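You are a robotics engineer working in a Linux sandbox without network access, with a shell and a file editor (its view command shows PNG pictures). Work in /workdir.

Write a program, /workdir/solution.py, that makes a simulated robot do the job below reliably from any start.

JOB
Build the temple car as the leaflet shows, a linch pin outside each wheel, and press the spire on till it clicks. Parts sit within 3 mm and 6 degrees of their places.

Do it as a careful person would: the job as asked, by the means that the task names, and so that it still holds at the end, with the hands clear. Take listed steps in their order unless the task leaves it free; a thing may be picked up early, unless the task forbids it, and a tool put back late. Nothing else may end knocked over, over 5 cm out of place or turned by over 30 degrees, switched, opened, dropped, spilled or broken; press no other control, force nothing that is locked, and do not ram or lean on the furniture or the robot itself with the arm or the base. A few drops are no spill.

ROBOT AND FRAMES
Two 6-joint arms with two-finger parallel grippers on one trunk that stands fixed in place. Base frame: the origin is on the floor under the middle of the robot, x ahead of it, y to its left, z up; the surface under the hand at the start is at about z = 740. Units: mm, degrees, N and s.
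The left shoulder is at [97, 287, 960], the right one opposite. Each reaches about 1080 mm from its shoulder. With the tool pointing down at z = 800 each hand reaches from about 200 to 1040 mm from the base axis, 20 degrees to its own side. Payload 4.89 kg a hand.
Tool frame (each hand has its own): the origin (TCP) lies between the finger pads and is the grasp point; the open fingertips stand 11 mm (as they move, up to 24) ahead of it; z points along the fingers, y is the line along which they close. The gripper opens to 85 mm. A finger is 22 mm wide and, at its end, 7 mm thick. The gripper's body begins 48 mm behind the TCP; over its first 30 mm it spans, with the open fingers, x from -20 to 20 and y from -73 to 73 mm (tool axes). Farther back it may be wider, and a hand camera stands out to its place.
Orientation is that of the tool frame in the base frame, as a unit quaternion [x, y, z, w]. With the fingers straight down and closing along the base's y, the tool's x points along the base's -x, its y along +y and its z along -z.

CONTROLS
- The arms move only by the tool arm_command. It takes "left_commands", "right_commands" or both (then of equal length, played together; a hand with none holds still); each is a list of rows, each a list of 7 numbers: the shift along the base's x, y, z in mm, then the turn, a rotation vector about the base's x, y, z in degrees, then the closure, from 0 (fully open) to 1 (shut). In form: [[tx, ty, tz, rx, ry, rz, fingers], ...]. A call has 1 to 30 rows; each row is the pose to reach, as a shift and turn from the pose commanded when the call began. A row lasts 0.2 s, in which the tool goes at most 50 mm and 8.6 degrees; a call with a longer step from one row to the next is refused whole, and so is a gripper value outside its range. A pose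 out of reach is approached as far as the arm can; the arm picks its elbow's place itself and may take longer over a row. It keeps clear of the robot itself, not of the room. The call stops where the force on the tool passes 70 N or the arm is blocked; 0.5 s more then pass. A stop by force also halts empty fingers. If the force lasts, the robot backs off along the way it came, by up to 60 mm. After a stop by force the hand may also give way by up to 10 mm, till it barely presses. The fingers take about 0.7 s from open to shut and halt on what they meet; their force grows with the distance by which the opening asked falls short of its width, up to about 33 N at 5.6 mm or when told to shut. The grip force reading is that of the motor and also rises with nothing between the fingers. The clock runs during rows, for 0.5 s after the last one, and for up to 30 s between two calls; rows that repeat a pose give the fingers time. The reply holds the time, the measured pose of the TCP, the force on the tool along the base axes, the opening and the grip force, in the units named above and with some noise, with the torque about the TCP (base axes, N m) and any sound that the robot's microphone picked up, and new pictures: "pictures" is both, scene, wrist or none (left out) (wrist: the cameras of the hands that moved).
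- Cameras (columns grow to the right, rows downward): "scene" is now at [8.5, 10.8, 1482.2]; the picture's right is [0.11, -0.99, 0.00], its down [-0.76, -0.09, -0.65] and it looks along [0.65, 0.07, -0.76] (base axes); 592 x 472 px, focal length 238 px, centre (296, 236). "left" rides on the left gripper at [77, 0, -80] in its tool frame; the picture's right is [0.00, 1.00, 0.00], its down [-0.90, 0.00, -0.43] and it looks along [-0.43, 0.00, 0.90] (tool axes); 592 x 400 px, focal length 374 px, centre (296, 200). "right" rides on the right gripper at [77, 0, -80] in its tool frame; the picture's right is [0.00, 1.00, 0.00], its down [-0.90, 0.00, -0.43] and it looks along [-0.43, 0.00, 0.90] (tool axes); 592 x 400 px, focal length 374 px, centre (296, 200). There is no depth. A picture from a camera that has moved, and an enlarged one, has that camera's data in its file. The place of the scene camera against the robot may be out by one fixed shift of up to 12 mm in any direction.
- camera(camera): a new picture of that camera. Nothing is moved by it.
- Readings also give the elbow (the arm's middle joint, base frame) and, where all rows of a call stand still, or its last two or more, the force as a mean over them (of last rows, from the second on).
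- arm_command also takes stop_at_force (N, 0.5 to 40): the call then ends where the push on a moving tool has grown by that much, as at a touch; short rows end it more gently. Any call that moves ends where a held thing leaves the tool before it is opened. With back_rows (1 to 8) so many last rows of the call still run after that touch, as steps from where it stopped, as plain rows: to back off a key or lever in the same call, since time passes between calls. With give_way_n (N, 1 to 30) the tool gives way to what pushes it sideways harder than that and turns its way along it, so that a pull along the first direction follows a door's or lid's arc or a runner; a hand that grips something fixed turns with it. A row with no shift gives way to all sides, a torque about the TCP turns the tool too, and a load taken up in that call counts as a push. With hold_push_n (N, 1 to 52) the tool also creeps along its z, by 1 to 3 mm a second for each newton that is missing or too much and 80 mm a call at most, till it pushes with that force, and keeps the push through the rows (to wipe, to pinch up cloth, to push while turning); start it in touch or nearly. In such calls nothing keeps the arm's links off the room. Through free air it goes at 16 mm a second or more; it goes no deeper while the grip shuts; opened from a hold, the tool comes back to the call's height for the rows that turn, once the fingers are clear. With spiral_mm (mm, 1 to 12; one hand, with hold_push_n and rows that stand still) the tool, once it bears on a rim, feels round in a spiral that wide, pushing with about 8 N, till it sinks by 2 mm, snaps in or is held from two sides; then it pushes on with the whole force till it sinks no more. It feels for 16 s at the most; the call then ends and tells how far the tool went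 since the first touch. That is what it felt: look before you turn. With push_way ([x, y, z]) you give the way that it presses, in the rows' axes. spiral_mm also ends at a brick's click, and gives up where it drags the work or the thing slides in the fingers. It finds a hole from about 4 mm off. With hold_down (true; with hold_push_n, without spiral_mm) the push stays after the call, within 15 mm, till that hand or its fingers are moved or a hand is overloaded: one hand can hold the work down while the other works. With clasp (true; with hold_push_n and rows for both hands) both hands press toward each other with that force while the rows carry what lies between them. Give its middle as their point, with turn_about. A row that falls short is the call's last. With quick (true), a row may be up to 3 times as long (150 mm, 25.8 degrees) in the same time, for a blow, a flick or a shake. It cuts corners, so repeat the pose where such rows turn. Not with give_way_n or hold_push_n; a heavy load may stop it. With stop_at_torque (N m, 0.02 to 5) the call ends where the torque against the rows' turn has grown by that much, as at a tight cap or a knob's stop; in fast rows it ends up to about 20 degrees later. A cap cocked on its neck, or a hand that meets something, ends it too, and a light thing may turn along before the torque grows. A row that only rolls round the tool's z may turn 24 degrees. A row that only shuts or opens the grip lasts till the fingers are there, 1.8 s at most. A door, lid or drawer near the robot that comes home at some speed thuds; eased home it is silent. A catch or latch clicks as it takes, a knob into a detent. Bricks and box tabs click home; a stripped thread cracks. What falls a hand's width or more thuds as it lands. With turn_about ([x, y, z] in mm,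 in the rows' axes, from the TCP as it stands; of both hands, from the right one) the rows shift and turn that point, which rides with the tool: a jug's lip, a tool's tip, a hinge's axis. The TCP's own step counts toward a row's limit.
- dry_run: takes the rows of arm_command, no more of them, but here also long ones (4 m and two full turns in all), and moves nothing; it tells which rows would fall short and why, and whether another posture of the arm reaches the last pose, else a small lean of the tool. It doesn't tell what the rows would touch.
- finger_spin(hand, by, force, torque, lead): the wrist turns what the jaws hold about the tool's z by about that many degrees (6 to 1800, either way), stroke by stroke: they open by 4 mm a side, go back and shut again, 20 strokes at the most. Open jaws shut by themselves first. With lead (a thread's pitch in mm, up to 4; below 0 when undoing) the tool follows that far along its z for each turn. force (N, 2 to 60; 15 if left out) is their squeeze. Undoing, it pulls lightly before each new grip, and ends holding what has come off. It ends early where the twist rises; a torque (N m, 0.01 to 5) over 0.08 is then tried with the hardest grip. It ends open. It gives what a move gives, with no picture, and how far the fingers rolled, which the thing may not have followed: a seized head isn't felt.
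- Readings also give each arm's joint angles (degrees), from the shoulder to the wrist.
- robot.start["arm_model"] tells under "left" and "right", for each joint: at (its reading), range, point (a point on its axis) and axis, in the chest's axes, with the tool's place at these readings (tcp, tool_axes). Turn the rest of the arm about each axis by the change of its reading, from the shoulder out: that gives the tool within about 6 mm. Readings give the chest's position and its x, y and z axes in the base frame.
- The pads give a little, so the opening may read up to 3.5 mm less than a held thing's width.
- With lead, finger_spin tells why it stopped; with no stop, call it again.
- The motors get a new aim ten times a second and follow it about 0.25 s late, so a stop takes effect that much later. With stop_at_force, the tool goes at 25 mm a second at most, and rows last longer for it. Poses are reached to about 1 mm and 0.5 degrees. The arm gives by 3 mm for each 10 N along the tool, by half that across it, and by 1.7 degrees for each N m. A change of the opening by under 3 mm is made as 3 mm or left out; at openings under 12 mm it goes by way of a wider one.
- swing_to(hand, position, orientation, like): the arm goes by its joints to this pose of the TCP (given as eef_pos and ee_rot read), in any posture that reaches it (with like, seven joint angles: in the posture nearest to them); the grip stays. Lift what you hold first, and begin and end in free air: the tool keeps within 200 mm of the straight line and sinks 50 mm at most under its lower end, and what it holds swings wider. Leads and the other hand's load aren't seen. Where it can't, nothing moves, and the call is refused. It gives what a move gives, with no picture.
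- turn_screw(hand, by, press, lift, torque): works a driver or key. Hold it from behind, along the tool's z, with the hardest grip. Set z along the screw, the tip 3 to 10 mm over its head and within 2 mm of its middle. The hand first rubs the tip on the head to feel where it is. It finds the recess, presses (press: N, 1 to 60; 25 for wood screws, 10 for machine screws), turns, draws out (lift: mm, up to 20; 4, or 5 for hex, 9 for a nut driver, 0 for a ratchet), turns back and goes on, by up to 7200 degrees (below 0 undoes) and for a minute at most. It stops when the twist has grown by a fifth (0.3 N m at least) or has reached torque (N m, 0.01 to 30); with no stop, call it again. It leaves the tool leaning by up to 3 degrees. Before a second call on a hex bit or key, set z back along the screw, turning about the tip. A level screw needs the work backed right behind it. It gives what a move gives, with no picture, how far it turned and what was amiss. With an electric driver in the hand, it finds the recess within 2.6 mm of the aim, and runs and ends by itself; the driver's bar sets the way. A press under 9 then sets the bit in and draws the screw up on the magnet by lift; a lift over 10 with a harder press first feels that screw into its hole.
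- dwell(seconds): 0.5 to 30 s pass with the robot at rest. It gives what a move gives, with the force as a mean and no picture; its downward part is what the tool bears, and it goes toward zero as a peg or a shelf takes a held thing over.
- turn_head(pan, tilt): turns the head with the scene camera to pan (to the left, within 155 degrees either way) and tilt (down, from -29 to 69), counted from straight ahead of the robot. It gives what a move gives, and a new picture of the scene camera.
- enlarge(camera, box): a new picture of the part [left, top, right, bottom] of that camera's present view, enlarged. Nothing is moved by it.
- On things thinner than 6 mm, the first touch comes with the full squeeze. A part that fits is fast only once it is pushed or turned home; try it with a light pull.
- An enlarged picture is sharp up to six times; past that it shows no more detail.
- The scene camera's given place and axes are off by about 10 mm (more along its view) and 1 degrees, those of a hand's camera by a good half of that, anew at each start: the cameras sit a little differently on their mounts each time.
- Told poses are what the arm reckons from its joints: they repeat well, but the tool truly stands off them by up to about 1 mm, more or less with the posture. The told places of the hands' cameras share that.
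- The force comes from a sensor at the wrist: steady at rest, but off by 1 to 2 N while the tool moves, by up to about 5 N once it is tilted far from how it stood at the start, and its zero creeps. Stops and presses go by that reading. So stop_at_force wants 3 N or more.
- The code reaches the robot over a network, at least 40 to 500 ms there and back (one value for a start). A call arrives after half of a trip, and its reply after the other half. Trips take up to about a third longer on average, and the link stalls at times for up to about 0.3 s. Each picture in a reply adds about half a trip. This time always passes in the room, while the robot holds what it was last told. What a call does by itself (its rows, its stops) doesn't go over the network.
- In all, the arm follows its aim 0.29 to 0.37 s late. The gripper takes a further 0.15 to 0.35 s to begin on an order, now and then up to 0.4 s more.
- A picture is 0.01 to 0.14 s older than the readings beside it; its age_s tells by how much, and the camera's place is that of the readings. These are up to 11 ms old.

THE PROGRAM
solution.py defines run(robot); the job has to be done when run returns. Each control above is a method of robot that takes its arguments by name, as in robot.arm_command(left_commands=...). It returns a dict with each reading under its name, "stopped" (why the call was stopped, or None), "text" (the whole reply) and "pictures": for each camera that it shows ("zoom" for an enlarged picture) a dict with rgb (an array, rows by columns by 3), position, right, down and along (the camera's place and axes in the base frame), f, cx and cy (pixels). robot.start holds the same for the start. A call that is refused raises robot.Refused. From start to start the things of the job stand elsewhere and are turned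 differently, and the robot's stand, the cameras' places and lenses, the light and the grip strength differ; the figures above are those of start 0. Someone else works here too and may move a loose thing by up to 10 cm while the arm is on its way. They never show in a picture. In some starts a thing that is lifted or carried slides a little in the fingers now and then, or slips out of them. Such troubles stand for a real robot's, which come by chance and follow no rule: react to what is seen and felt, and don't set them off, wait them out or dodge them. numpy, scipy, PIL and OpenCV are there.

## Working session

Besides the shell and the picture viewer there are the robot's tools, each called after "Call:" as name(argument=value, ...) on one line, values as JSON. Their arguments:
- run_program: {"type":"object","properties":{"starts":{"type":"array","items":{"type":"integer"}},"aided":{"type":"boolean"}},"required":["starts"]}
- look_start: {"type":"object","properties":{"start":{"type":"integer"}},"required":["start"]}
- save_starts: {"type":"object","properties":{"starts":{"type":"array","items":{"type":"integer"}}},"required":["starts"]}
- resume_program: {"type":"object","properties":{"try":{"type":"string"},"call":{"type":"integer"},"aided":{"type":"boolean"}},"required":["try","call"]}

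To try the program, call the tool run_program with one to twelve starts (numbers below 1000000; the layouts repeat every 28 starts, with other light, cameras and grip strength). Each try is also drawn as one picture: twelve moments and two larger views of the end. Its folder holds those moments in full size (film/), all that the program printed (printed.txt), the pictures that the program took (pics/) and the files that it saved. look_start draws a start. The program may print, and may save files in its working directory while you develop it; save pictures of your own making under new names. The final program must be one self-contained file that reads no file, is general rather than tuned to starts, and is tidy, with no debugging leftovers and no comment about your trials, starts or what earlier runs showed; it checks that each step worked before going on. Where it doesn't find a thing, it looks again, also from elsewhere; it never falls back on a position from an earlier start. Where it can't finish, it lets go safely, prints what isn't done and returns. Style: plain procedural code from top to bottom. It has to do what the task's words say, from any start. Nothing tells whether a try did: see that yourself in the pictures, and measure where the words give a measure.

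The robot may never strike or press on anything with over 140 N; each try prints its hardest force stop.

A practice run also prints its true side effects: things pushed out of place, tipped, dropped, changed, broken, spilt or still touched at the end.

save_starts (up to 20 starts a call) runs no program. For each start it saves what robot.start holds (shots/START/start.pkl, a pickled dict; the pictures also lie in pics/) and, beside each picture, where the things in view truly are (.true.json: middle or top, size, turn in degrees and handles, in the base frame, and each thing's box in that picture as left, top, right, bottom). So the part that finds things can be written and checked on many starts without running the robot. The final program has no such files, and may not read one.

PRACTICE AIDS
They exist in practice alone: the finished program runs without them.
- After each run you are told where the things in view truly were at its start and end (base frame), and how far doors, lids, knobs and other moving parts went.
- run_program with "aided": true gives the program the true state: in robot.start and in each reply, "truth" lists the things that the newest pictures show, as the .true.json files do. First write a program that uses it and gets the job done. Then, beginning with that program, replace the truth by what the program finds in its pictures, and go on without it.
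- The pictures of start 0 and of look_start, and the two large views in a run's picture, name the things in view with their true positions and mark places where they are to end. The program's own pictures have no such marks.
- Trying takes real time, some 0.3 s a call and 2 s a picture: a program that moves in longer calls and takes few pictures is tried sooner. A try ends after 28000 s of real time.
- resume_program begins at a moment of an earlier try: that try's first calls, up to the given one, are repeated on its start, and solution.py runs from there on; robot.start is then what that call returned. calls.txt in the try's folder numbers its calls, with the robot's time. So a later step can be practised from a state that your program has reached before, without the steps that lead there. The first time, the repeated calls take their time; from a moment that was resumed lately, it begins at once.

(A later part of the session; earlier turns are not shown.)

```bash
    return lambda points: int(np.bitwise_or.reduce(bits[((points[:, 1] + 1200) / cell).astype(int), (points[:, 0] / cell).astype(int)]))


def out_of_reach(T):
    """For the body at this pose: the number of places that one hand cannot serve, and that none can."""
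    poses = [[T @ slot.seat @ shift(0, 0, out) @ inverse(nominal_hold(slot.name)) for out in (0, slot.stroke + 10)]
             for slot in S.slots[:4]]
    poses = [[pose(downward(heading(P[:3, 0]))[:3, :3], apply(P, (0, 0, 0))) for P in pair] for pair in poses]
    poses += [[T @ shift(a * POST, 0, z) @ inverse(pose(T[:3, :3])) @ downward(180)] for a, z in ((1, 200), (-1, 200), (0, 360))]
    able = np.array([[all(reaches(hand, P, 3) for P in group) for hand in HANDS] for group in poses])
    return (~able.all(1)).sum(), (~able.any(1)).sum()


def nominal_hold(name):
    held = GRIPS[name][0]
    return inverse(held.frame @ shift(0, 0, held.depth - fingertip(held.width)))


def axle_grasps(site):
    """Ways to take the body by an axle and slide it to the site, the best first."""
    found, around = [], obstacles(middle(S.body))
    way = straight(S.body.T, site, 25)
    for a, b in CORNERS:
        for yaw in (0, 180):
            G = shift(a * 72, b * AXLE_OFFSET, AXLE_HEIGHT - 8 + fingertip(14)) @ downward(yaw)
            without_body = obstacles(middle(S.body), [S.body])
            for hand in HANDS:
                T = S.body.T @ G
                option = assess(hand, [T, shift(0, 0, HOVER) @ T], swept(hand_blocks(14, 28), -HOVER * Z), without_body, 3)
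                steps = [assess(hand, [B @ G, T], hand_blocks(14, 28), obstacles(B[:3, 3], [S.body]), 4) for B in way] if option else []
                if option and all(steps):
                    option.in_way = list(dict.fromkeys(option.in_way + [t for step in steps for t in step.in_way]))
                    pull = site[:3, 3] - S.body.T[:3, 3]
                    option.cost += 10 * len(option.in_way) - (T[:3, 3] - S.body.T[:3, 3]) @ pull / (85 * np.linalg.norm(pull) + 1)
                    option.frame = G
                    found.append(option)
    return sorted(found, key=lambda option: option.cost)


def choose_site():
    """Where the body is best built up, with the loose things that are in the way of that."""
    things = [t for t in S.things if t.state in ('loose', 'fixed')]
    fixed = sum(1 << k for k, t in enumerate(things) if t.state == 'fixed')
    maps = {z: occupancy(things, z) for z in {room[2] for room in WORK_ROOM + BODY_ROOM}}
    work, own = ([(room_points(x, y), maps[z]) for x, y, z in rooms] for rooms in (WORK_ROOM, BODY_ROOM))

    def met(T, rooms):
        bits = 0
        for points, lookup in rooms:
            bits |= lookup(apply(T, points))
        return bits

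    sites = [] if S.site is None else [(-5, S.site)]
    sites += [(0, S.body.T)] + [(1.5 + np.hypot(x, y) / 150 + abs(yaw) / 30, shift(x, y, 0) @ S.body.T @ turn('z', yaw))
                                for x in range(-260, 101, 20) for y in range(-200, 201, 20) for yaw in (0, 12, -12, 24, -24)]
    best = None
    for cost, T in sorted(sites, key=lambda site: site[0]):
        if best and cost >= best.cost:
            break
        if not on_table(apply(T, [(x, y, 0) for x in (-115, 115) for y in (-85, 85)]), 25).all():
            continue
        bits = met(T, work)
        if bits & fixed or best and cost + bin(bits).count('1') >= best.cost:
            continue
        one_handed, none = out_of_reach(T)
        cost += 1.2 * one_handed + 50 * none
        if best and cost + bin(bits).count('1') >= best.cost:
            continue
        for B in straight(S.body.T, T, 8)[1:]:
            bits |= met(B, own)
        in_way = [t for k, t in enumerate(things) if bits >> k & 1]
        if bits & fixed or best and cost + len(in_way) >= best.cost:
            continue
        stay = distance(T, S.body.T) < 6 and turned(T, S.body.T) < 3
        holds_on = [None] if stay else axle_grasps(T)
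        if holds_on:
            in_way = list(dict.fromkeys(in_way + ([] if stay else holds_on[0].in_way)))
            if best is None or cost + len(in_way) < best.cost:
                best = Bag(T=T, cost=cost + len(in_way), in_way=in_way, grasp=holds_on[0])
    if best is None:
        raise Trouble('there is no room on the table to build the car')
    return best


def slide_body(option, site):
    """Takes the body by an axle and slides it over the table to the site."""
    hand = option.hand
    sight_body(hand)
    T = S.body.T @ option.frame
    if distance(T, option.T) > 8:
        return
    travel(hand, shift(0, 0, HOVER) @ T, 28)
    review(look(hand), T[:3, 3])
    if not [o for o in axle_grasps(site) if o.hand == hand and distance(o.T, T) < 1 and not o.in_way]:
        return
    if feel(hand, [T], 5) and distance(tool(hand), T) > 2:
        raise Trouble('the fingers met something on the way to the axle')
    set_fingers(hand, 0)
    gripped = abs(width_of(hand) - 13) < 3.5
    stopped = gripped and feel(hand, [site @ option.frame], 15)
    place_body(levelled(shift(0, 0, T[2, 3] - tool(hand)[2, 3]) @ tool(hand) @ inverse(option.frame)))
    set_fingers(hand, 26)
    glide(hand, shift(0, 0, HOVER) @ S.aim[hand], 15, 0)
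    sight_body(hand)
    TRACE('slid', gripped, stopped, S.body.T[:3, 3] - site[:3, 3], turned(S.body.T, site))
    if stopped or not gripped:
        raise Trouble('the body did not slide to its site')


def prepare_site():
    """Clears the room around the body, sliding it where racks, leaflet or reach leave too little."""
    for _ in range(14):
        site = choose_site()
        TRACE('site', site.T[:3, 3] - S.body.T[:3, 3], turned(site.T, S.body.T), site.cost, [t.name for t in site.in_way])
        S.site = site.T
        if site.in_way:
            move_aside(min(site.in_way, key=lambda t: (t.tries, -middle(t)[2])))
        elif site.grasp:
            slide_body(site.grasp, site.T)
            if distance(S.body.T, site.T) < 20:
                S.site = None
        else:
            S.site = None
            return
    raise Trouble('the room around the body could not be cleared')
EOF
cat > src/80_mounting.py <<'EOF'
# ---------------------------------------------------------------- mounting the parts

def seat_of(slot):
    """Where a part belongs; those on the mast follow the canopy as it really sits."""
    canopy = next(s for s in S.slots if s.name == 'canopy')
    if S.slots.index(slot) > S.slots.index(canopy) and canopy.part:
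        return canopy.part.T @ inverse(canopy.seat) @ slot.seat
    return S.body.T @ slot.seat


def placings(hand, slot, hold):
    """All workable ways for a hand to put a part, held like this, into its place; the best first."""
    seat, shape, found = seat_of(slot), SHAPES[slot.name], []
    to_tool, width = inverse(hold), GRIPS[slot.name][0].width
    around = obstacles(seat[:3, 3], [t for t in S.things if t.name == 'canopy' and t.state == 'mounted'])
    loose = obstacles(seat[:3, 3], [t for t in S.things if t.state != 'loose'] [1:])
    out = hold[:3, 2] * (slot.stroke + 12)
    hands = hand_blocks(width, opening_for(width, 9))
    blocks = np.r_[swept(hands, out), swept(hands, -60 * Z)]
    path = np.concatenate([apply(seat @ shift(0, 0, z), shape.skin) for z in np.arange(0, slot.stroke + 13, 9)])
    on_path = [t for t in neighbours(Bag(shape=shape, T=seat), slot.stroke) if t.state in ('loose', 'fixed')
               and cKDTree(path).query(cloud([t]), distance_upper_bound=3.5)[0].min() < 3.5]
    if any(t.state == 'fixed' for t in on_path):
        return []
    for spin, roll in spins_for(seat, to_tool[:3, 2], (0, 10, -10), 90 if slot.name == 'canopy' else 15):
        T = seat @ turn('z', spin) @ to_tool
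        option = assess(hand, [T, T @ shift(out), T @ shift(0, 0, -60)], blocks, around)
        if option:
            option.in_way = list(dict.fromkeys(option.in_way + on_path))
            option.cost += abs(roll) / 8 + 10 * len(on_path)
            option.slot, option.spin = slot, spin
            found.append(option)
    return sorted(found, key=lambda option: option.cost)


def best_placing(hand, name, hold):
    options = [o for slot in S.slots if slot.name == name and not slot.part for o in placings(hand, slot, hold)[:1]]
    return min(options, key=lambda option: option.cost, default=None)


def fetch(name):
    """Does the next thing that brings a part of this name toward a hand that can mount it."""
    if not named(name):
        return search(name)
    placing = {hand: best_placing(hand, name, nominal_hold(name)) for hand in HANDS}
    if not any(placing.values()):
        raise Trouble('no hand can get at the place of the %s' % name)
    plans = []
    for thing in named(name):
        for hand in HANDS:
            for use, mounter in (('mount', hand), ('give', other(hand))):
                for option in grasps(thing, hand, (use,))[:1] if placing[mounter] else []:
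                    switch = distance(S.aim[hand], rest_pose(hand)) < 10
                    plans.append((option.cost + placing[mounter].cost + 2 * thing.tries + 3 * (use == 'give') + 0.5 * switch
                                  - 2 * thing.share, option, placing[mounter]))
    if not plans:
        mounter = min((h for h in HANDS if placing[h]), key=lambda h: placing[h].cost)
        thing = min(named(name), key=lambda t: t.tries)
        direct = abs((thing.T @ GRIPS[name][0].frame)[2, 2]) > 0.8 if name != 'wheel' else abs(thing.T[2, 2]) < 0.5
        return move_aside(thing, mounter if direct else other(mounter))
    _, option, place = min(plans, key=lambda plan: plan[0])
    in_way = option.in_way + [t for t in place.in_way if t is not option.thing]
    if in_way:
        return move_aside(in_way[0])
    if pick(option, (option.grip.use,)) and option.grip.use == 'give':
        hand_over(option.hand)


def search(name):
    """Looks for a part that is not on the list: first where one was last seen, then over the whole table."""
    if S.last_seen is not None:
        place, S.last_seen = np.r_[S.last_seen[:2], S.table.z + 15], None
        review(view_of(nearer_hand(place), place, 330), place, 220)
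    if not named(name):
        S.surveys += 1
        survey(S.surveys)
    if not named(name):
        raise Trouble('no %s is to be seen on the table' % name)


def refit_car(view):
    """Takes the poses of body and canopy from a view. Tells whether they were found in it."""
    found = fit(S.body, [view], stiffness([8, 8, 0.15], [0.03, 0.03, 5]), [t for t in S.things if t is not S.body])
    TRACE('car', found.share, found.count, 'moved', found.T[:3, 3] - S.body.T[:3, 3], wrap(heading(found.T[:3, 0]) - heading(S.body.T[:3, 0])))
    if found.share < 0.55 or found.count < 60:
        return False
    place_body(pose(levelled(found.T)[:3, :3], np.r_[found.T[:2, 3], S.table.z]))
    for canopy in named('canopy', 'mounted'):
        found = fit(canopy, [view], stiffness([1, 1, 0.15], [0.1, 0.1, 1]), [t for t in S.things if t is not canopy], (2.5, 1.2, 0.8))
        TRACE('canopy', found.share, found.count, 'moved', found.T[:3, 3] - canopy.T[:3, 3])
        if found.share > 0.55 and found.count > 40:
            canopy.T = found.T
    return True


def sight_car(hand, T):
    """Looks at the car past the held part, with the tool's axes as at T."""
    R, thing, best = pose(T[:3, :3]), S.held[hand], None
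    target = (named('canopy', 'mounted') + [S.body])[0]
    blocks, points = blocks_of(hand), thinned(surroundings(hand))
    lens = Bag(**vars(S.lens[hand]))
    for far in (230, 290, 360):
        for aside, up in ((0, 0.25), (0.42, 0.15), (-0.42, 0.15), (0.3, 0.3), (-0.3, 0.3)):
            P = shift(apply(target.T, (0, 0, 50)) - apply(R @ CAMERA, np.array([aside, -up, 1]) * far)) @ R
            if reaches(hand, P, 2) and room(hand, P, blocks, points) > 25:
                lens.T, lens.fingers = P @ CAMERA, [Bag(shape=finger_shape(round(width_of(hand), 1)), T=P)]
                others = [t for t in S.things if t.state in ('mounted', 'base') and t is not target]
                edges = visible_edges(lens, target, others + [Bag(shape=thing.shape, T=P @ thing.hold)])
                score = len(edges.points) / far * (1 - abs(aside) / 3)
                if best is None or score > best[0]:
                    best = score, P
    if best is not None:
        travel(hand, best[1])
    view = look(hand) if best is not None else view_of(hand, middle(S.body), 300)
    if not refit_car(view):
        sight_body(hand)
    return view


def insert(hand, slot, spin):
    """Feeds the held part into its place. Returns how far it still stands out."""
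    thing = S.held[hand]

    def at(out, aside=(0, 0)):
        return seat_of(slot) @ shift(*aside, out) @ turn('z', spin) @ inverse(thing.hold)

    def standing_out():
        return apply(inverse(seat_of(slot)), thing.T[:3, 3])[2]

    travel(hand, at(slot.stroke + 12))
    stop = 4.0 if slot.name == 'green tier' else 0.0
    for aside in ((0, 0), (0, 0), (1.5, 0), (-1.5, 0), (0, 1.5), (0, -1.5)):
        check_load(hand)
        met = feel(hand, [at(slot.stroke + 6, aside), at(slot.stroke + 2, aside), at(stop, aside)], 4, 3 if slot.stroke < 30 else 5)
        TRACE('insert', slot.name, aside, 'met', met, 'out', standing_out(), 'at', apply(inverse(seat_of(slot)), thing.T[:3, 3])[:2], 'F', force_on(hand))
        if not holds(hand):
            raise Trouble('the %s has slipped out of the fingers' % thing.name)
        if standing_out() < slot.stroke - 5:
            return standing_out()
        glide(hand, at(slot.stroke + 8, aside), 5)
    raise Trouble('the %s does not go into its place' % slot.name)


def heard_click(reply):
    return 'click' in reply['text'].lower()


def press_spire(hand):
    """Pushes the held spire down harder and harder, till it clicks."""
    for force in (20, 35, 52):
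        reply = play({hand: [S.aim[hand]] * 8}, 0, hold_push_n=force)
        TRACE('press', force, tool(hand)[2, 3] - S.table.z, force_on(hand), reply['text'][-300:])
        if heard_click(reply):
            return True
    return False


def seated(view, slot, thing):
    """How far a part stands out of its place in a view; None if it is not seen there."""
    seat = seat_of(slot)
    prior = stiffness([0.4, 0.4, 5], [0.5, 0.5, 2], seat[:3, :3])
    found = fit(thing, [view], prior, [t for t in S.things if t is not thing], (4, 2, 1, 0.7))
    for_it, shown = evidence(view, found, neighbours(thing))
    offset = apply(inverse(seat), found.T[:3, 3])
    TRACE('seated', slot.name, 'share', found.share, found.count, 'agree', for_it / max(shown, 1), offset, angle(found.T[:3, 2], seat[:3, 2]))
    if not convincing(for_it / max(shown, 1), found.share) or np.hypot(*offset[:2]) > 2.5:
        return None
    thing.T, thing.seat = found.T, inverse(S.body.T) @ found.T
    return offset[2]


def mount(hand):
    """Puts the held part into a free place of its kind, and checks that it sits there."""
    thing = S.held[hand]
    option = best_placing(hand, thing.name, thing.hold)
    if option and not option.in_way:
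        view = sight_car(hand, option.T)
        review(view, option.T[:3, 3], 90)
        option = min(placings(hand, option.slot, thing.hold), key=lambda o: o.cost + turned(o.T, option.T) / 30, default=None)
    if not option or option.in_way:
        return put_down(hand, other(hand))
    slot = option.slot
    TRACE('mount', hand, thing.name, S.slots.index(slot), 'gap', option.gap, 'yaw', heading(option.T[:3, 0]))
    insert(hand, slot, option.spin)
    if slot.name == 'spire':
        S.clicked = press_spire(hand)
    thing.T = seat_of(slot) @ turn('z', option.spin)
    thing.seat, slot.part = inverse(S.body.T) @ thing.T, thing
    let_go(hand, 'mounted', 9, 75)
    view = look(hand)
    refit_car(view)
    out = seated(view, slot, thing)
    if out is None:
        S.things.remove(thing)
        slot.part, S.last_seen = None, middle(thing)
        raise Trouble('the %s is not in its place' % thing.name)
EOF
cat > src/90_job.py <<'EOF'
# ---------------------------------------------------------------- the job

def recover():
    """After a trouble: writes off what has left the fingers, and takes both hands into the clear."""
    if S.held['left'] and S.held['left'] is S.held['right']:
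        S.held['left' if holds('right') else 'right'] = None
    for hand in HANDS:
        thing = S.held[hand]
        if thing and not holds(hand):
            S.held[hand], S.last_seen = None, middle(thing)
            S.things.remove(thing)
    for hand in sorted(HANDS, key=lambda h: S.held[h] is not None):
        if distance(S.aim[hand], rest_pose(hand)) > 10:
            if not S.held[hand]:
                set_fingers(hand, max(S.opening[hand], opening_for(width_of(hand), 0)))
            back = S.aim[hand] @ shift(0, 0, -50)
            if reaches(hand, back, -4):
                feel(hand, [back], 12)
    for hand in HANDS:
        if S.held[hand]:
            put_down(hand)


def get_ready():
    """Finds the body, calibrates both cameras on it, lists the parts and makes room."""
    if not S.body:
        rest_both()
        find_body()
        S.body = named('body')[0]
        S.body.state = 'base'
    first = nearer_hand(middle(S.body))
    for hand in (first, other(first)):
        if not S.calibrated[hand]:
            calibrate(hand)
    if not S.surveyed:
        survey()
        S.surveyed = True
    prepare_site()
    S.ready = True


def next_step():
    if not S.ready:
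        return get_ready()
    name = next(slot.name for slot in S.slots if not slot.part)
    TRACE('== step', name)
    fetch(name)
    for hand in HANDS:
        if S.held[hand]:
            mount(hand)


def run(robot):
    begin(robot)
    S.ready = S.surveyed = S.clicked = False
    S.last_seen, S.surveys = None, 0
    setbacks, troubled = 0, False
    for _ in range(120):
        if all(slot.part for slot in S.slots) or setbacks > 6:
            break
        try:
            if troubled:
                troubled = False
                recover()
            next_step()
        except Trouble as trouble:
            TRACE('TROUBLE', trouble)
            setbacks, troubled = setbacks + 1, True
    rest_both()
    print('not mounted:', [slot.name for slot in S.slots if not slot.part], 'clicked', S.clicked)
EOF
cat > x_run.py <<'EOF'
_run = run
def run(robot):
    try:
        _run(_Counted(robot))
    except Exception:
        TRACE(traceback.format_exc()); print('EXC')
    TRACE('end', time.time() - _T0)
EOF
cat > t10.py <<'EOF'
from t7 import *
import sol
np.set_printoptions(precision=1,suppress=True,linewidth=200)
def setup(run):
    V=views_of(run); k=[i for i,v in enumerate(V) if 'survey' in v.caller][:8]; sv=[V[i] for i in k]; restore(sv[0])
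    if run<'009': recal(V,sv)
    S.things[0]=find_leaflet(sv,S.things[0].T[:3,3],40); discover(sv,[n for n in RESTS if n!='body'])
    for t in S.things: t.tries=0
    pickle.dump((vars(S.table),[(t.name,t.T,t.state) for t in S.things]),open(f'../tmp/{run}.map','wb'))
def loadmap(run):
    import os
    if not os.path.exists(f'../tmp/{run}.map'): setup(run)
    tb,th=pickle.load(open(f'../tmp/{run}.map','rb')); S.table=Bag(**tb); S.things=[]
    for n,T,st in th: t=new_thing(n,T); t.state=st; S.things.append(t)
    S.body=named('body','base')[0]; S.slots=leaflet_steps(); S.site=None
    S.aim={h:rest_pose(h) for h in HANDS}; S.held={h:None for h in HANDS}
if __name__=='__main__':
  for run in sys.argv[1:]:
    loadmap(run); t0=time.time(); site=choose_site()
    print(run,'site',site.T[:3,3]-S.body.T[:3,3],round(turned(site.T,S.body.T)),round(site.cost,1),[t.name for t in site.in_way],site.grasp and site.grasp.hand,'%.1fs'%(time.time()-t0))
    t0=time.time(); out=[]
    for t in [t for t in S.things if t.state=='loose']:
        o=sorted((o for h in HANDS for o in grasps(t,h,('mount','give'))[:1]),key=lambda o:o.cost)
        if not o or o[0].in_way or o[0].gap<3:
            sp=sorted((o for h in HANDS for o in grasps(t,h,('mount','give','spare'))[:1]),key=lambda o:o.cost)
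            out.append((t.name,middle(t)[:2].round().tolist(),o and (round(o[0].gap,1),[x.name for x in o[0].in_way]),'spare',sp and (round(sp[0].gap,1),[x.name for x in sp[0].in_way])))
    print('   ',out,'%.1fs'%(time.time()-t0))
EOF
(python3 t10.py 008_start1 008_start6 008_start8 > ../tmp/o1.txt 2>&1 &  python3 t10.py 008_start10 008_start12 > ../tmp/o2.txt 2>&1; wait); cat ../tmp/o1.txt ../tmp/o2.txt
```

```text
008_start1 site [0. 0. 0.] 0 1.0 ['pin'] None 0.1s
    [] 1.1s
008_start6 site [-40. -40.   0.] 24 9.7 ['wheel'] right 1.1s
    [('wheel', [1006.0, -80.0], [], 'spare', (np.float64(27.6), [])), ('pin', [987.0, -7.0], [], 'spare', [])] 1.4s
008_start8 site [0. 0. 0.] 0 3.4 ['wheel'] None 0.2s
    [('wheel', [884.0, 93.0], [], 'spare', (np.float64(28.0), [])), ('pin', [654.0, 36.0], [], 'spare', (np.float64(27.9), []))] 3.3s
008_start10 site [0. 0. 0.] 0 1.0 ['urn'] None 0.1s
    [('spire', [701.0, -266.0], [], 'spare', (np.float64(14.8), [])), ('pin', [785.0, 136.0], [], 'spare', (np.float64(21.9), []))] 3.0s
008_start12 site [-40. -20.   0.] 0 3.0 [] left 0.5s
    [('pin', [584.0, -455.0], (np.float64(0.0), ['pillar']), 'spare', (np.float64(11.5), [])), ('pin', [785.0, 89.0], [], 'spare', []), ('pin', [765.0, -246.0], [], 'spare', (np.float64(23.5), []))] 3.3s
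```

```bash
cd /workdir; ls dev dev/src; wc -l dev/src/*.py
```

```text
dev:
base0.py
base1.py
build.py
dims.py
dims2.py
lg.py
sol.py
src
t1.py
t10.py
t2.py
t3.py
t4.py
t5.py
t6.py
t7.py
t8.py
t9.py
x_gather.py
x_run.py
x_survey.py
x_trace.py

dev/src:
00_head.py
05_trace.py
10_geometry.py
20_parts.py
30_vision.py
40_arms.py
50_motion.py
55_finding.py
60_looking.py
70_handling.py
75_site.py
80_mounting.py
90_job.py
   21 dev/src/00_head.py
    2 dev/src/05_trace.py
  230 dev/src/10_geometry.py
  115 dev/src/20_parts.py
  202 dev/src/30_vision.py
  145 dev/src/40_arms.py
  166 dev/src/50_motion.py
  261 dev/src/55_finding.py
  213 dev/src/60_looking.py
  264 dev/src/70_handling.py
  152 dev/src/75_site.py
  196 dev/src/80_mounting.py
   70 dev/src/90_job.py
 2037 total
```

```bash
cd /workdir/dev/src; cat 00_head.py 05_trace.py 10_geometry.py 20_parts.py
```

```text
"""Builds the toy temple car of the leaflet: wheels, linch pins, urn, pillars, canopy, roof tiers, spire."""

from types import SimpleNamespace

import cv2
import numpy as np
from scipy import ndimage
from scipy.optimize import least_squares
from scipy.spatial import cKDTree
from scipy.spatial.transform import Rotation

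X, Y, Z = np.eye(3)
RED, GREEN, GOLD, WOOD, CREAM, DARK, PLAIN, HOLE = range(8)


class Bag(SimpleNamespace):
    """A record that equals only itself."""
    __eq__ = object.__eq__
    __ne__ = object.__ne__
    __hash__ = object.__hash__

def TRACE(*a): pass
def KEEP(*a, **k): pass
# ---------------------------------------------------------------- poses

def unit(v):
    v = np.asarray(v, float)
    return v / np.linalg.norm(v)


def pose(R=None, p=(0, 0, 0)):
    T = np.eye(4)
    if R is not None:
        T[:3, :3] = R
    T[:3, 3] = p
    return T


def shift(x, y=None, z=None):
    return pose(None, x if y is None else (x, y, z))


def turn(axis, degrees):
    x, y, z = {'x': X, 'y': Y, 'z': Z}[axis] if isinstance(axis, str) else unit(axis)
    K = np.array([[0, -z, y], [z, 0, -x], [-y, x, 0]])
    a = np.radians(degrees)
    return pose(np.eye(3) + np.sin(a) * K + (1 - np.cos(a)) * K @ K)


def inverse(T):
    return pose(T[:3, :3].T, -T[:3, :3].T @ T[:3, 3])


def apply(T, points):
    return np.asarray(points, float) @ T[:3, :3].T + T[:3, 3]


def about(point, T):
    """The turn T, made about a point."""
    return shift(point) @ T @ shift(-np.asarray(point))


def rotation_vector(R):
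    return Rotation.from_matrix(R[:3, :3]).as_rotvec()


def rotation(vector):
    return pose(Rotation.from_rotvec(vector).as_matrix())


def angle(a, b):
    return np.degrees(np.arccos(np.clip(unit(a) @ unit(b), -1, 1)))


def swing(a, b):
    """The shortest turn that takes direction a to direction b."""
    axis = np.cross(a, b)
    if np.linalg.norm(axis) < 1e-9:
        axis = np.cross(a, X if abs(unit(a)[0]) < 0.9 else Y)
    return turn(axis, angle(a, b))


def heading(v):
    return np.degrees(np.arctan2(v[1], v[0]))


def wrap(degrees):
    return (degrees + 180) % 360 - 180


def downward(yaw, lean=0, roll=0):
    """Fingers down, the camera's side facing yaw; a lean above 0 raises the camera."""
    return turn('z', yaw) @ turn('x', 180) @ turn('y', lean) @ turn('x', roll)


# ---------------------------------------------------------------- solids

def lathe(*rows, place=None):
    """A turned solid from rows (radius, height, colour up to the next row)."""
    return Bag(T=np.eye(4) if place is None else place, line=np.array([r[:2] for r in rows], float),
               colours=np.array([r[2] for r in rows[:-1]]))


def block(x, y, z, colour):
    return np.array([x[0], y[0], z[0], x[1], y[1], z[1], colour], float)


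def spot(centre, radius, colour):
    """The mouth of an upright hole."""
    return np.array([*centre, radius, colour], float)


def solid(lathes=(), blocks=(), spots=()):
    shape = Bag(lathes=list(lathes), blocks=np.array(blocks).reshape(-1, 7),
                spots=np.array(spots).reshape(-1, 5))
    shape.skin = skin_points(shape, 2.5)
    shape.centre = (shape.skin.min(0) + shape.skin.max(0)) / 2
    shape.radius = np.linalg.norm(shape.skin - shape.centre, axis=1).max() + 0.5
    shape.creases = crease_points(shape)
    return shape


def ring(radius, z, spacing):
    a = np.linspace(0, 2 * np.pi, max(8, int(2 * np.pi * radius / spacing)), endpoint=False)
    return (np.c_[radius * np.cos(a), radius * np.sin(a), np.full(len(a), z)],
            np.c_[-np.sin(a), np.cos(a), np.zeros(len(a))])


def skin_points(shape, spacing):
    points = []
    for body in shape.lathes:
        for a, b in zip(body.line[:-1], body.line[1:]):
            for s in np.linspace(0, 1, int(np.linalg.norm(b - a) / spacing) + 1, endpoint=False):
                points.append(apply(body.T, ring(*(a + s * (b - a)), spacing)[0]))
        points.append(apply(body.T, ring(*body.line[-1], spacing)[0]))
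    for b in shape.blocks:
        step = max(spacing, np.max(b[3:6] - b[:3]) / 80)
        ticks = [np.linspace(b[k], b[k + 3], int((b[k + 3] - b[k]) / step) + 2) for k in range(3)]
        for k in range(3):
            face = [t[[0, -1]] if j == k else t for j, t in enumerate(ticks)]
            points.append(np.stack(np.meshgrid(*face), -1).reshape(-1, 3))
    return np.concatenate(points)


def crease_points(shape):
    """Points and tangents along all edges that stay in place as the view changes."""
    points, tangents = [], []
    for body in shape.lathes:
        for radius, z in body.line:
            if radius > 1:
                p, t = ring(radius, z, 1.0 + radius / 25)
                points.append(apply(body.T, p))
                tangents.append(t @ body.T[:3, :3].T)
    for b in shape.blocks:
        for k in range(3):
            length = b[k + 3] - b[k]
            along = np.arange(b[k] + 1.5, b[k + 3] - 1, 2 + length / 80)
            for i in (0, 3):
                for j in (0, 3):
                    p = np.zeros((len(along), 3))
                    p[:, k], p[:, (k + 1) % 3], p[:, (k + 2) % 3] = along, b[(k + 1) % 3 + i], b[(k + 2) % 3 + j]
                    points.append(p)
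                    tangents.append(np.tile(np.eye(3)[k], (len(p), 1)))
    for x, y, z, radius, _ in shape.spots:
        p, t = ring(radius, z, 1.2)
        eye = np.array([x, y, z + 1e4])
        rays = p + (x, y, 0) - eye
        rays /= np.linalg.norm(rays, axis=1, keepdims=True)
        points.append(eye + cast(shape, np.eye(4), eye, rays)[0][:, None] * rays)
        tangents.append(t)
    return np.concatenate(points), np.concatenate(tangents)


def outline_points(shape, eye):
    """Edge points and tangents: the creases, and the flanks of round faces as seen from the eye."""
    points, tangents = [shape.creases[0]], [shape.creases[1]]
    for body in shape.lathes:
        e = apply(inverse(body.T), eye)
        far, bearing = np.hypot(e[0], e[1]) + 1e-9, np.arctan2(e[1], e[0])
        for (r0, z0), (r1, z1) in zip(body.line[:-1], body.line[1:]):
            if abs(z1 - z0) < 0.3:
                continue
            cosine = (r0 - (r1 - r0) / (z1 - z0) * (z0 - e[2])) / far
            if abs(cosine) >= 1:
                continue
            count = max(1, round(np.hypot(r1 - r0, z1 - z0) / 1.2))
            s = (np.arange(count)[:, None] + 0.5) / count
            for a in (bearing + np.arccos(cosine), bearing - np.arccos(cosine)):
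                p0 = np.array([r0 * np.cos(a), r0 * np.sin(a), z0])
                p1 = np.array([r1 * np.cos(a), r1 * np.sin(a), z1])
                points.append(apply(body.T, p0 + s * (p1 - p0)))
                tangents.append(np.tile(body.T[:3, :3] @ unit(p1 - p0), (count, 1)))
    return np.concatenate(points), np.concatenate(tangents)


def cast_lathe(body, eye, rays):
    to_local = inverse(body.T)
    o, d = apply(to_local, eye), rays @ to_local[:3, :3].T
    start = -(d @ o)
    o = o + start[:, None] * d
    (r0, z0), (r1, z1) = body.line[:-1].T, body.line[1:].T
    z1 = np.where(np.abs(z1 - z0) < 1e-3, z0 + 1e-3, z1)
    slope = (r1 - r0) / (z1 - z0)
    a, b = r0 + slope * (o[:, 2:] - z0), slope * d[:, 2:]
    A = (d[:, :2] ** 2).sum(1)[:, None] - b * b
    B = (o[:, :2] * d[:, :2]).sum(1)[:, None] - a * b
    C = (o[:, :2] ** 2).sum(1)[:, None] - a * a
    best = np.full(a.shape, np.inf)
    with np.errstate(invalid='ignore', divide='ignore'):
        root = np.sqrt(B * B - A * C)
        for t in ((-B - root) / A, (-B + root) / A):
            z = o[:, 2:] + t * d[:, 2:]
            best = np.where(((z - z0) * (z - z1) <= 0) & (t < best), t, best)
    return best.min(1) + start, body.colours[best.argmin(1)]


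def cast_blocks(blocks, eye, rays):
    d = np.where(np.abs(rays) < 1e-9, 1e-9, rays)[:, None]
    t0, t1 = (blocks[:, :3] - eye) / d, (blocks[:, 3:6] - eye) / d
    enter, leave = np.minimum(t0, t1).max(2), np.maximum(t0, t1).min(2)
    t = np.where((enter <= leave) & (enter > 0), enter, np.inf)
    return t.min(1), blocks[t.argmin(1), 6].astype(int)


def cast(shape, T, eye, rays):
    """Distance to the shape at pose T along each unit ray, and the colour that the ray meets."""
    eye, rays = apply(inverse(T), eye), rays @ T[:3, :3]
    depth, colour = np.full(len(rays), np.inf), np.full(len(rays), PLAIN)
    to_centre = shape.centre - eye
    along = rays @ to_centre
    near = np.flatnonzero((to_centre @ to_centre - along ** 2 < shape.radius ** 2) & (along > -shape.radius))
    if not len(near):
        return depth, colour
    hits = [cast_lathe(body, eye, rays[near]) for body in shape.lathes]
    if len(shape.blocks):
        hits.append(cast_blocks(shape.blocks, eye, rays[near]))
    for t, c in hits:
        first = (t < depth[near]) & (t > 0)
        depth[near[first]], colour[near[first]] = t[first], c[first]
    met = np.flatnonzero(np.isfinite(depth))
    p = eye + depth[met, None] * rays[met]
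    for x, y, z, radius, c in shape.spots:
        colour[met[(np.hypot(p[:, 0] - x, p[:, 1] - y) < radius) & (np.abs(p[:, 2] - z) < 0.9)]] = c
    return depth, colour


def cast_all(things, eye, rays):
    depth, colour = np.full(len(rays), np.inf), np.full(len(rays), PLAIN)
    for thing in things:
        t, c = cast(thing.shape, thing.T, eye, rays)
        first = t < depth
        depth[first], colour[first] = t[first], c[first]
    return depth, colour
# ---------------------------------------------------------------- the kit, in mm, each part standing on z = 0

DECK = 78.0
SIDE = 45.0
AXLE_HEIGHT, AXLE_OFFSET, AXLE_END, PIN_PLACE = 32.3, 46.0, 88.0, 75.6
POST = 31.0
PEG = 10.0
DRUM, TIER, MAST = 26.0, 24.0, 110.3
LEAFLET_LEAN = 31.0
CORNERS = [(1, 1), (1, -1), (-1, 1), (-1, -1)]


def tier_shape(rim, band, collar, colour):
    return solid([lathe((5.8, 0, colour), (rim, 0, CREAM), (rim, 3, CREAM), (band, 4.6, colour),
                        (collar, 13.4, colour), (collar, 17.2, CREAM), (collar, 20.3, colour),
                        (collar, TIER, colour), (5.8, TIER, HOLE), (5.8, 0, HOLE))])


def kit_shapes():
    axle = [(0, -AXLE_END, WOOD), (5, -AXLE_END, WOOD), (7, 2.5 - AXLE_END, WOOD),
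            (7, AXLE_END - 2.5, WOOD), (5, AXLE_END, WOOD), (0, AXLE_END, WOOD)]
    wide = (-SIDE, SIDE)
    return {
        'body': solid(
            [lathe(*axle, place=shift(0, s * AXLE_OFFSET, AXLE_HEIGHT) @ turn('y', 90)) for s in (1, -1)],
            [block(wide, (-81, 81), (66, DECK), RED), block(wide, (-74, 74), (54.5, 66), GOLD),
             block(wide, (-67, 67), (42.5, 54.5), GREEN), block(wide, (-60, 60), (18, 42.5), DARK),
             block((-40, 40), (-55, 55), (0, 18), DARK)],
            [spot((a * POST, b * POST, DECK), 5, HOLE) for a, b in CORNERS] + [spot((0, 0, DECK), 12.5, HOLE)]
            + [spot((a * PIN_PLACE, b * AXLE_OFFSET, AXLE_HEIGHT + 6.7), 3, HOLE) for a, b in CORNERS]),
        'wheel': solid([lathe(
            (7.6, -10, CREAM), (9, -11, GOLD), (11, -10, GOLD), (11, -6, GREEN), (16, -6, GOLD), (23, -6, RED),
            (28, -6, RED), (29, -5, RED), (29, 5, RED), (28, 6, RED), (23, 6, GOLD), (16, 6, GREEN),
            (11, 6, GOLD), (11, 10, GOLD), (9, 11, CREAM), (7.6, 10, HOLE), (7.6, -10, HOLE))]),
        'pin': solid([lathe((0, 0, WOOD), (1.2, 0, WOOD), (2.35, 3, WOOD), (2.35, 19, GREEN), (5, 19, GREEN),
                            (5.9, 20, GREEN), (5.9, 32, GREEN), (4, 35, GREEN), (0, 35, GREEN))]),
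        'urn': solid([lathe((0, 0, GOLD), (9.5, 0, GOLD), (11.7, 2, GOLD), (11.7, 12, GOLD), (10, 13, GOLD), (13.5, 17, GOLD),
                            (16, 24, GOLD), (14, 31, GOLD), (7, 36, GOLD), (11, 39, GOLD), (6, 41, GOLD),
                            (7, 44, GOLD), (1, 51, GOLD), (0, 51, GOLD))]),
        'pillar': solid([lathe(
            (0, 0, CREAM), (3, 0, CREAM), (4.5, 2, CREAM), (4.5, 10, GOLD), (8, 10, GOLD), (8, 16, GOLD),
            (6, 18.5, GOLD), (7.8, 22.3, GREEN), (6.2, 26.5, GREEN), (6.6, 38.2, GOLD), (7.8, 41.2, RED),
            (7.8, 49.2, GOLD), (6.6, 52.2, GREEN), (6.2, 63.5, GREEN), (7.8, 67.7, GOLD), (6, 71.5, GOLD),
            (8, 74, GOLD), (8, 80, RED), (4.5, 80, CREAM), (4.5, 88, CREAM), (3, 90, CREAM), (0, 90, CREAM))]),
        'canopy': solid(
            [lathe((25, 10, RED), (25, DRUM, RED), (5, DRUM, WOOD), (5, MAST - 3, WOOD), (3, MAST, WOOD),
                   (0, MAST, WOOD))],
            [block((-47, 47), (-47, 47), (0, 10), GOLD)],
            [spot((a * POST, b * POST, 10), 5.6, HOLE) for a, b in CORNERS]),
        'green tier': tier_shape(46, 42, 26, GREEN),
        'red tier': tier_shape(37, 33.5, 20, RED),
        'yellow tier': tier_shape(28, 25, 14, GOLD),
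        'spire': solid([lathe((0, 12, HOLE), (5.2, 12, HOLE), (5.2, 2, GOLD), (7, 0, GOLD), (11, 0, GOLD),
                              (11, 14, GOLD), (8, 14, GOLD), (12, 19, GOLD), (11.5, 24, GOLD), (4, 29, GOLD),
                              (7, 32, GOLD), (3, 35.7, GOLD), (0.5, 46, GOLD), (0, 46, GOLD))]),
        'pillar rack': solid([], [block((-45, 45), (-13, 13), (0, 12), WOOD)]),
        'pin rack': solid([], [block((-38, 38), (-12, 12), (0, 21), WOOD)],
                          [spot((s * 25.5, 0, 21), 3, HOLE) for s in (1, -1)]),
        'wheel rack': solid([], [block((-21, 21), (7, 13), (0, 8), WOOD), block((-21, 21), (-13, -7), (0, 8), WOOD),
                                 block((20, 26), (-7, 7), (0, 5), WOOD), block((-26, -20), (-7, 7), (0, 5), WOOD)]),
        'leaflet': solid([], [block((0, 2), (-215, 215), (0, 305), CREAM)]),
    }


SHAPES = kit_shapes()

RACKS = ('pillar rack', 'pin rack', 'wheel rack')

# How each thing can rest on the table: the tilt of its z, and the range of turns in which it looks different.
RESTS = {'body': [(0, 180)], 'wheel': [(90, 180), (0, 0)], 'pin': [(90, 360)], 'urn': [(0, 0), (80.5, 360)],
         'pillar': [(0, 0), (90, 360)], 'canopy': [(0, 90)], 'green tier': [(0, 0), (180, 0)],
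         'red tier': [(0, 0), (180, 0)], 'yellow tier': [(0, 0), (180, 0)], 'spire': [(85, 360), (0, 0)],
         'pillar rack': [(0, 180)], 'pin rack': [(0, 180)], 'wheel rack': [(0, 180)]}


def grip(use, way, height, width, depth, offset=0):
    """A way to hold a part: at a height on its z, the fingertips `depth` past that place."""
    axes = {'top': turn('x', 180), 'side': turn('y', -90), 'other side': turn('y', 90),
            'ends': turn('y', 90) @ turn('z', 90), 'other ends': turn('y', 90) @ turn('z', -90)}[way]
    return Bag(use=use, frame=shift(0, 0, height) @ axes @ shift(offset, 0, 0), width=width, depth=depth)


def side_grips(use, height, width, depth):
    return [grip(use, way, height, width, depth) for way in ('side', 'other side')]


# The first grip is the one for mounting; 'give' grips leave room for it; 'spare' ones only move the part.
GRIPS = {
    'wheel': [grip('mount', 'side', 0, 57.5, 8, 5), grip('give', 'top', 0, 57.5, 7),
              grip('spare', 'side', 0, 57.5, 5), grip('spare', 'ends', 0, 12, -13)],
    'pin': [grip('mount', 'top', 29, 11.8, 5.5, 4), *side_grips('give', 5, 4.7, 6), *side_grips('spare', 33, 11.8, 6),
            *side_grips('spare', -2, 4.7, 6), grip('spare', 'ends', 17.5, 35, 6), grip('spare', 'other ends', 17.5, 35, 6)],
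    'urn': [grip('mount', 'top', 24, 31.5, 7), *side_grips('give', -1, 23.4, 8), *side_grips('spare', 26, 31.5, 8)],
    'pillar': [grip('mount', 'top', 73, 15.8, 8), *side_grips('give', 33, 15.6, 7), *side_grips('give', 16, 15.8, 7),
               *side_grips('spare', 70, 15.8, 7)],
    'canopy': [grip('mount', 'top', 82, 10, 12)],
    'green tier': [grip('mount', 'top', 20, 52, 5)],
    'red tier': [grip('mount', 'top', 20, 40, 5)],
    'yellow tier': [grip('mount', 'top', 20, 28, 5)],
    'spire': [grip('mount', 'top', 21, 23.8, 5), *side_grips('give', 0, 22, 8), *side_grips('spare', 22, 23.8, 8),
              grip('spare', 'ends', 23, 46, 8), grip('spare', 'other ends', 23, 46, 8)],
}


def leaflet_steps():
    """The places on the body in the leaflet's order; each part goes in against its own z, for `stroke` mm."""
    roof = DECK + 70
    places = [('wheel', shift(a * 56.5, b * AXLE_OFFSET, AXLE_HEIGHT) @ turn('y', 90 * a), 42.5) for a, b in CORNERS]
    places += [('pin', shift(a * PIN_PLACE, b * AXLE_OFFSET, AXLE_HEIGHT - 12), 19) for a, b in CORNERS]
    places += [('urn', shift(0, 0, DECK - 12), 12)]
    places += [('pillar', shift(a * POST, b * POST, DECK - PEG), PEG) for a, b in CORNERS]
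    places += [('canopy', shift(0, 0, roof), PEG)]
    places += [(name, shift(0, 0, roof + DRUM + k * TIER), MAST - DRUM - k * TIER)
               for k, name in enumerate(('green tier', 'red tier', 'yellow tier', 'spire'))]
    return [Bag(name=name, seat=seat, stroke=stroke, part=None) for name, seat, stroke in places]
```

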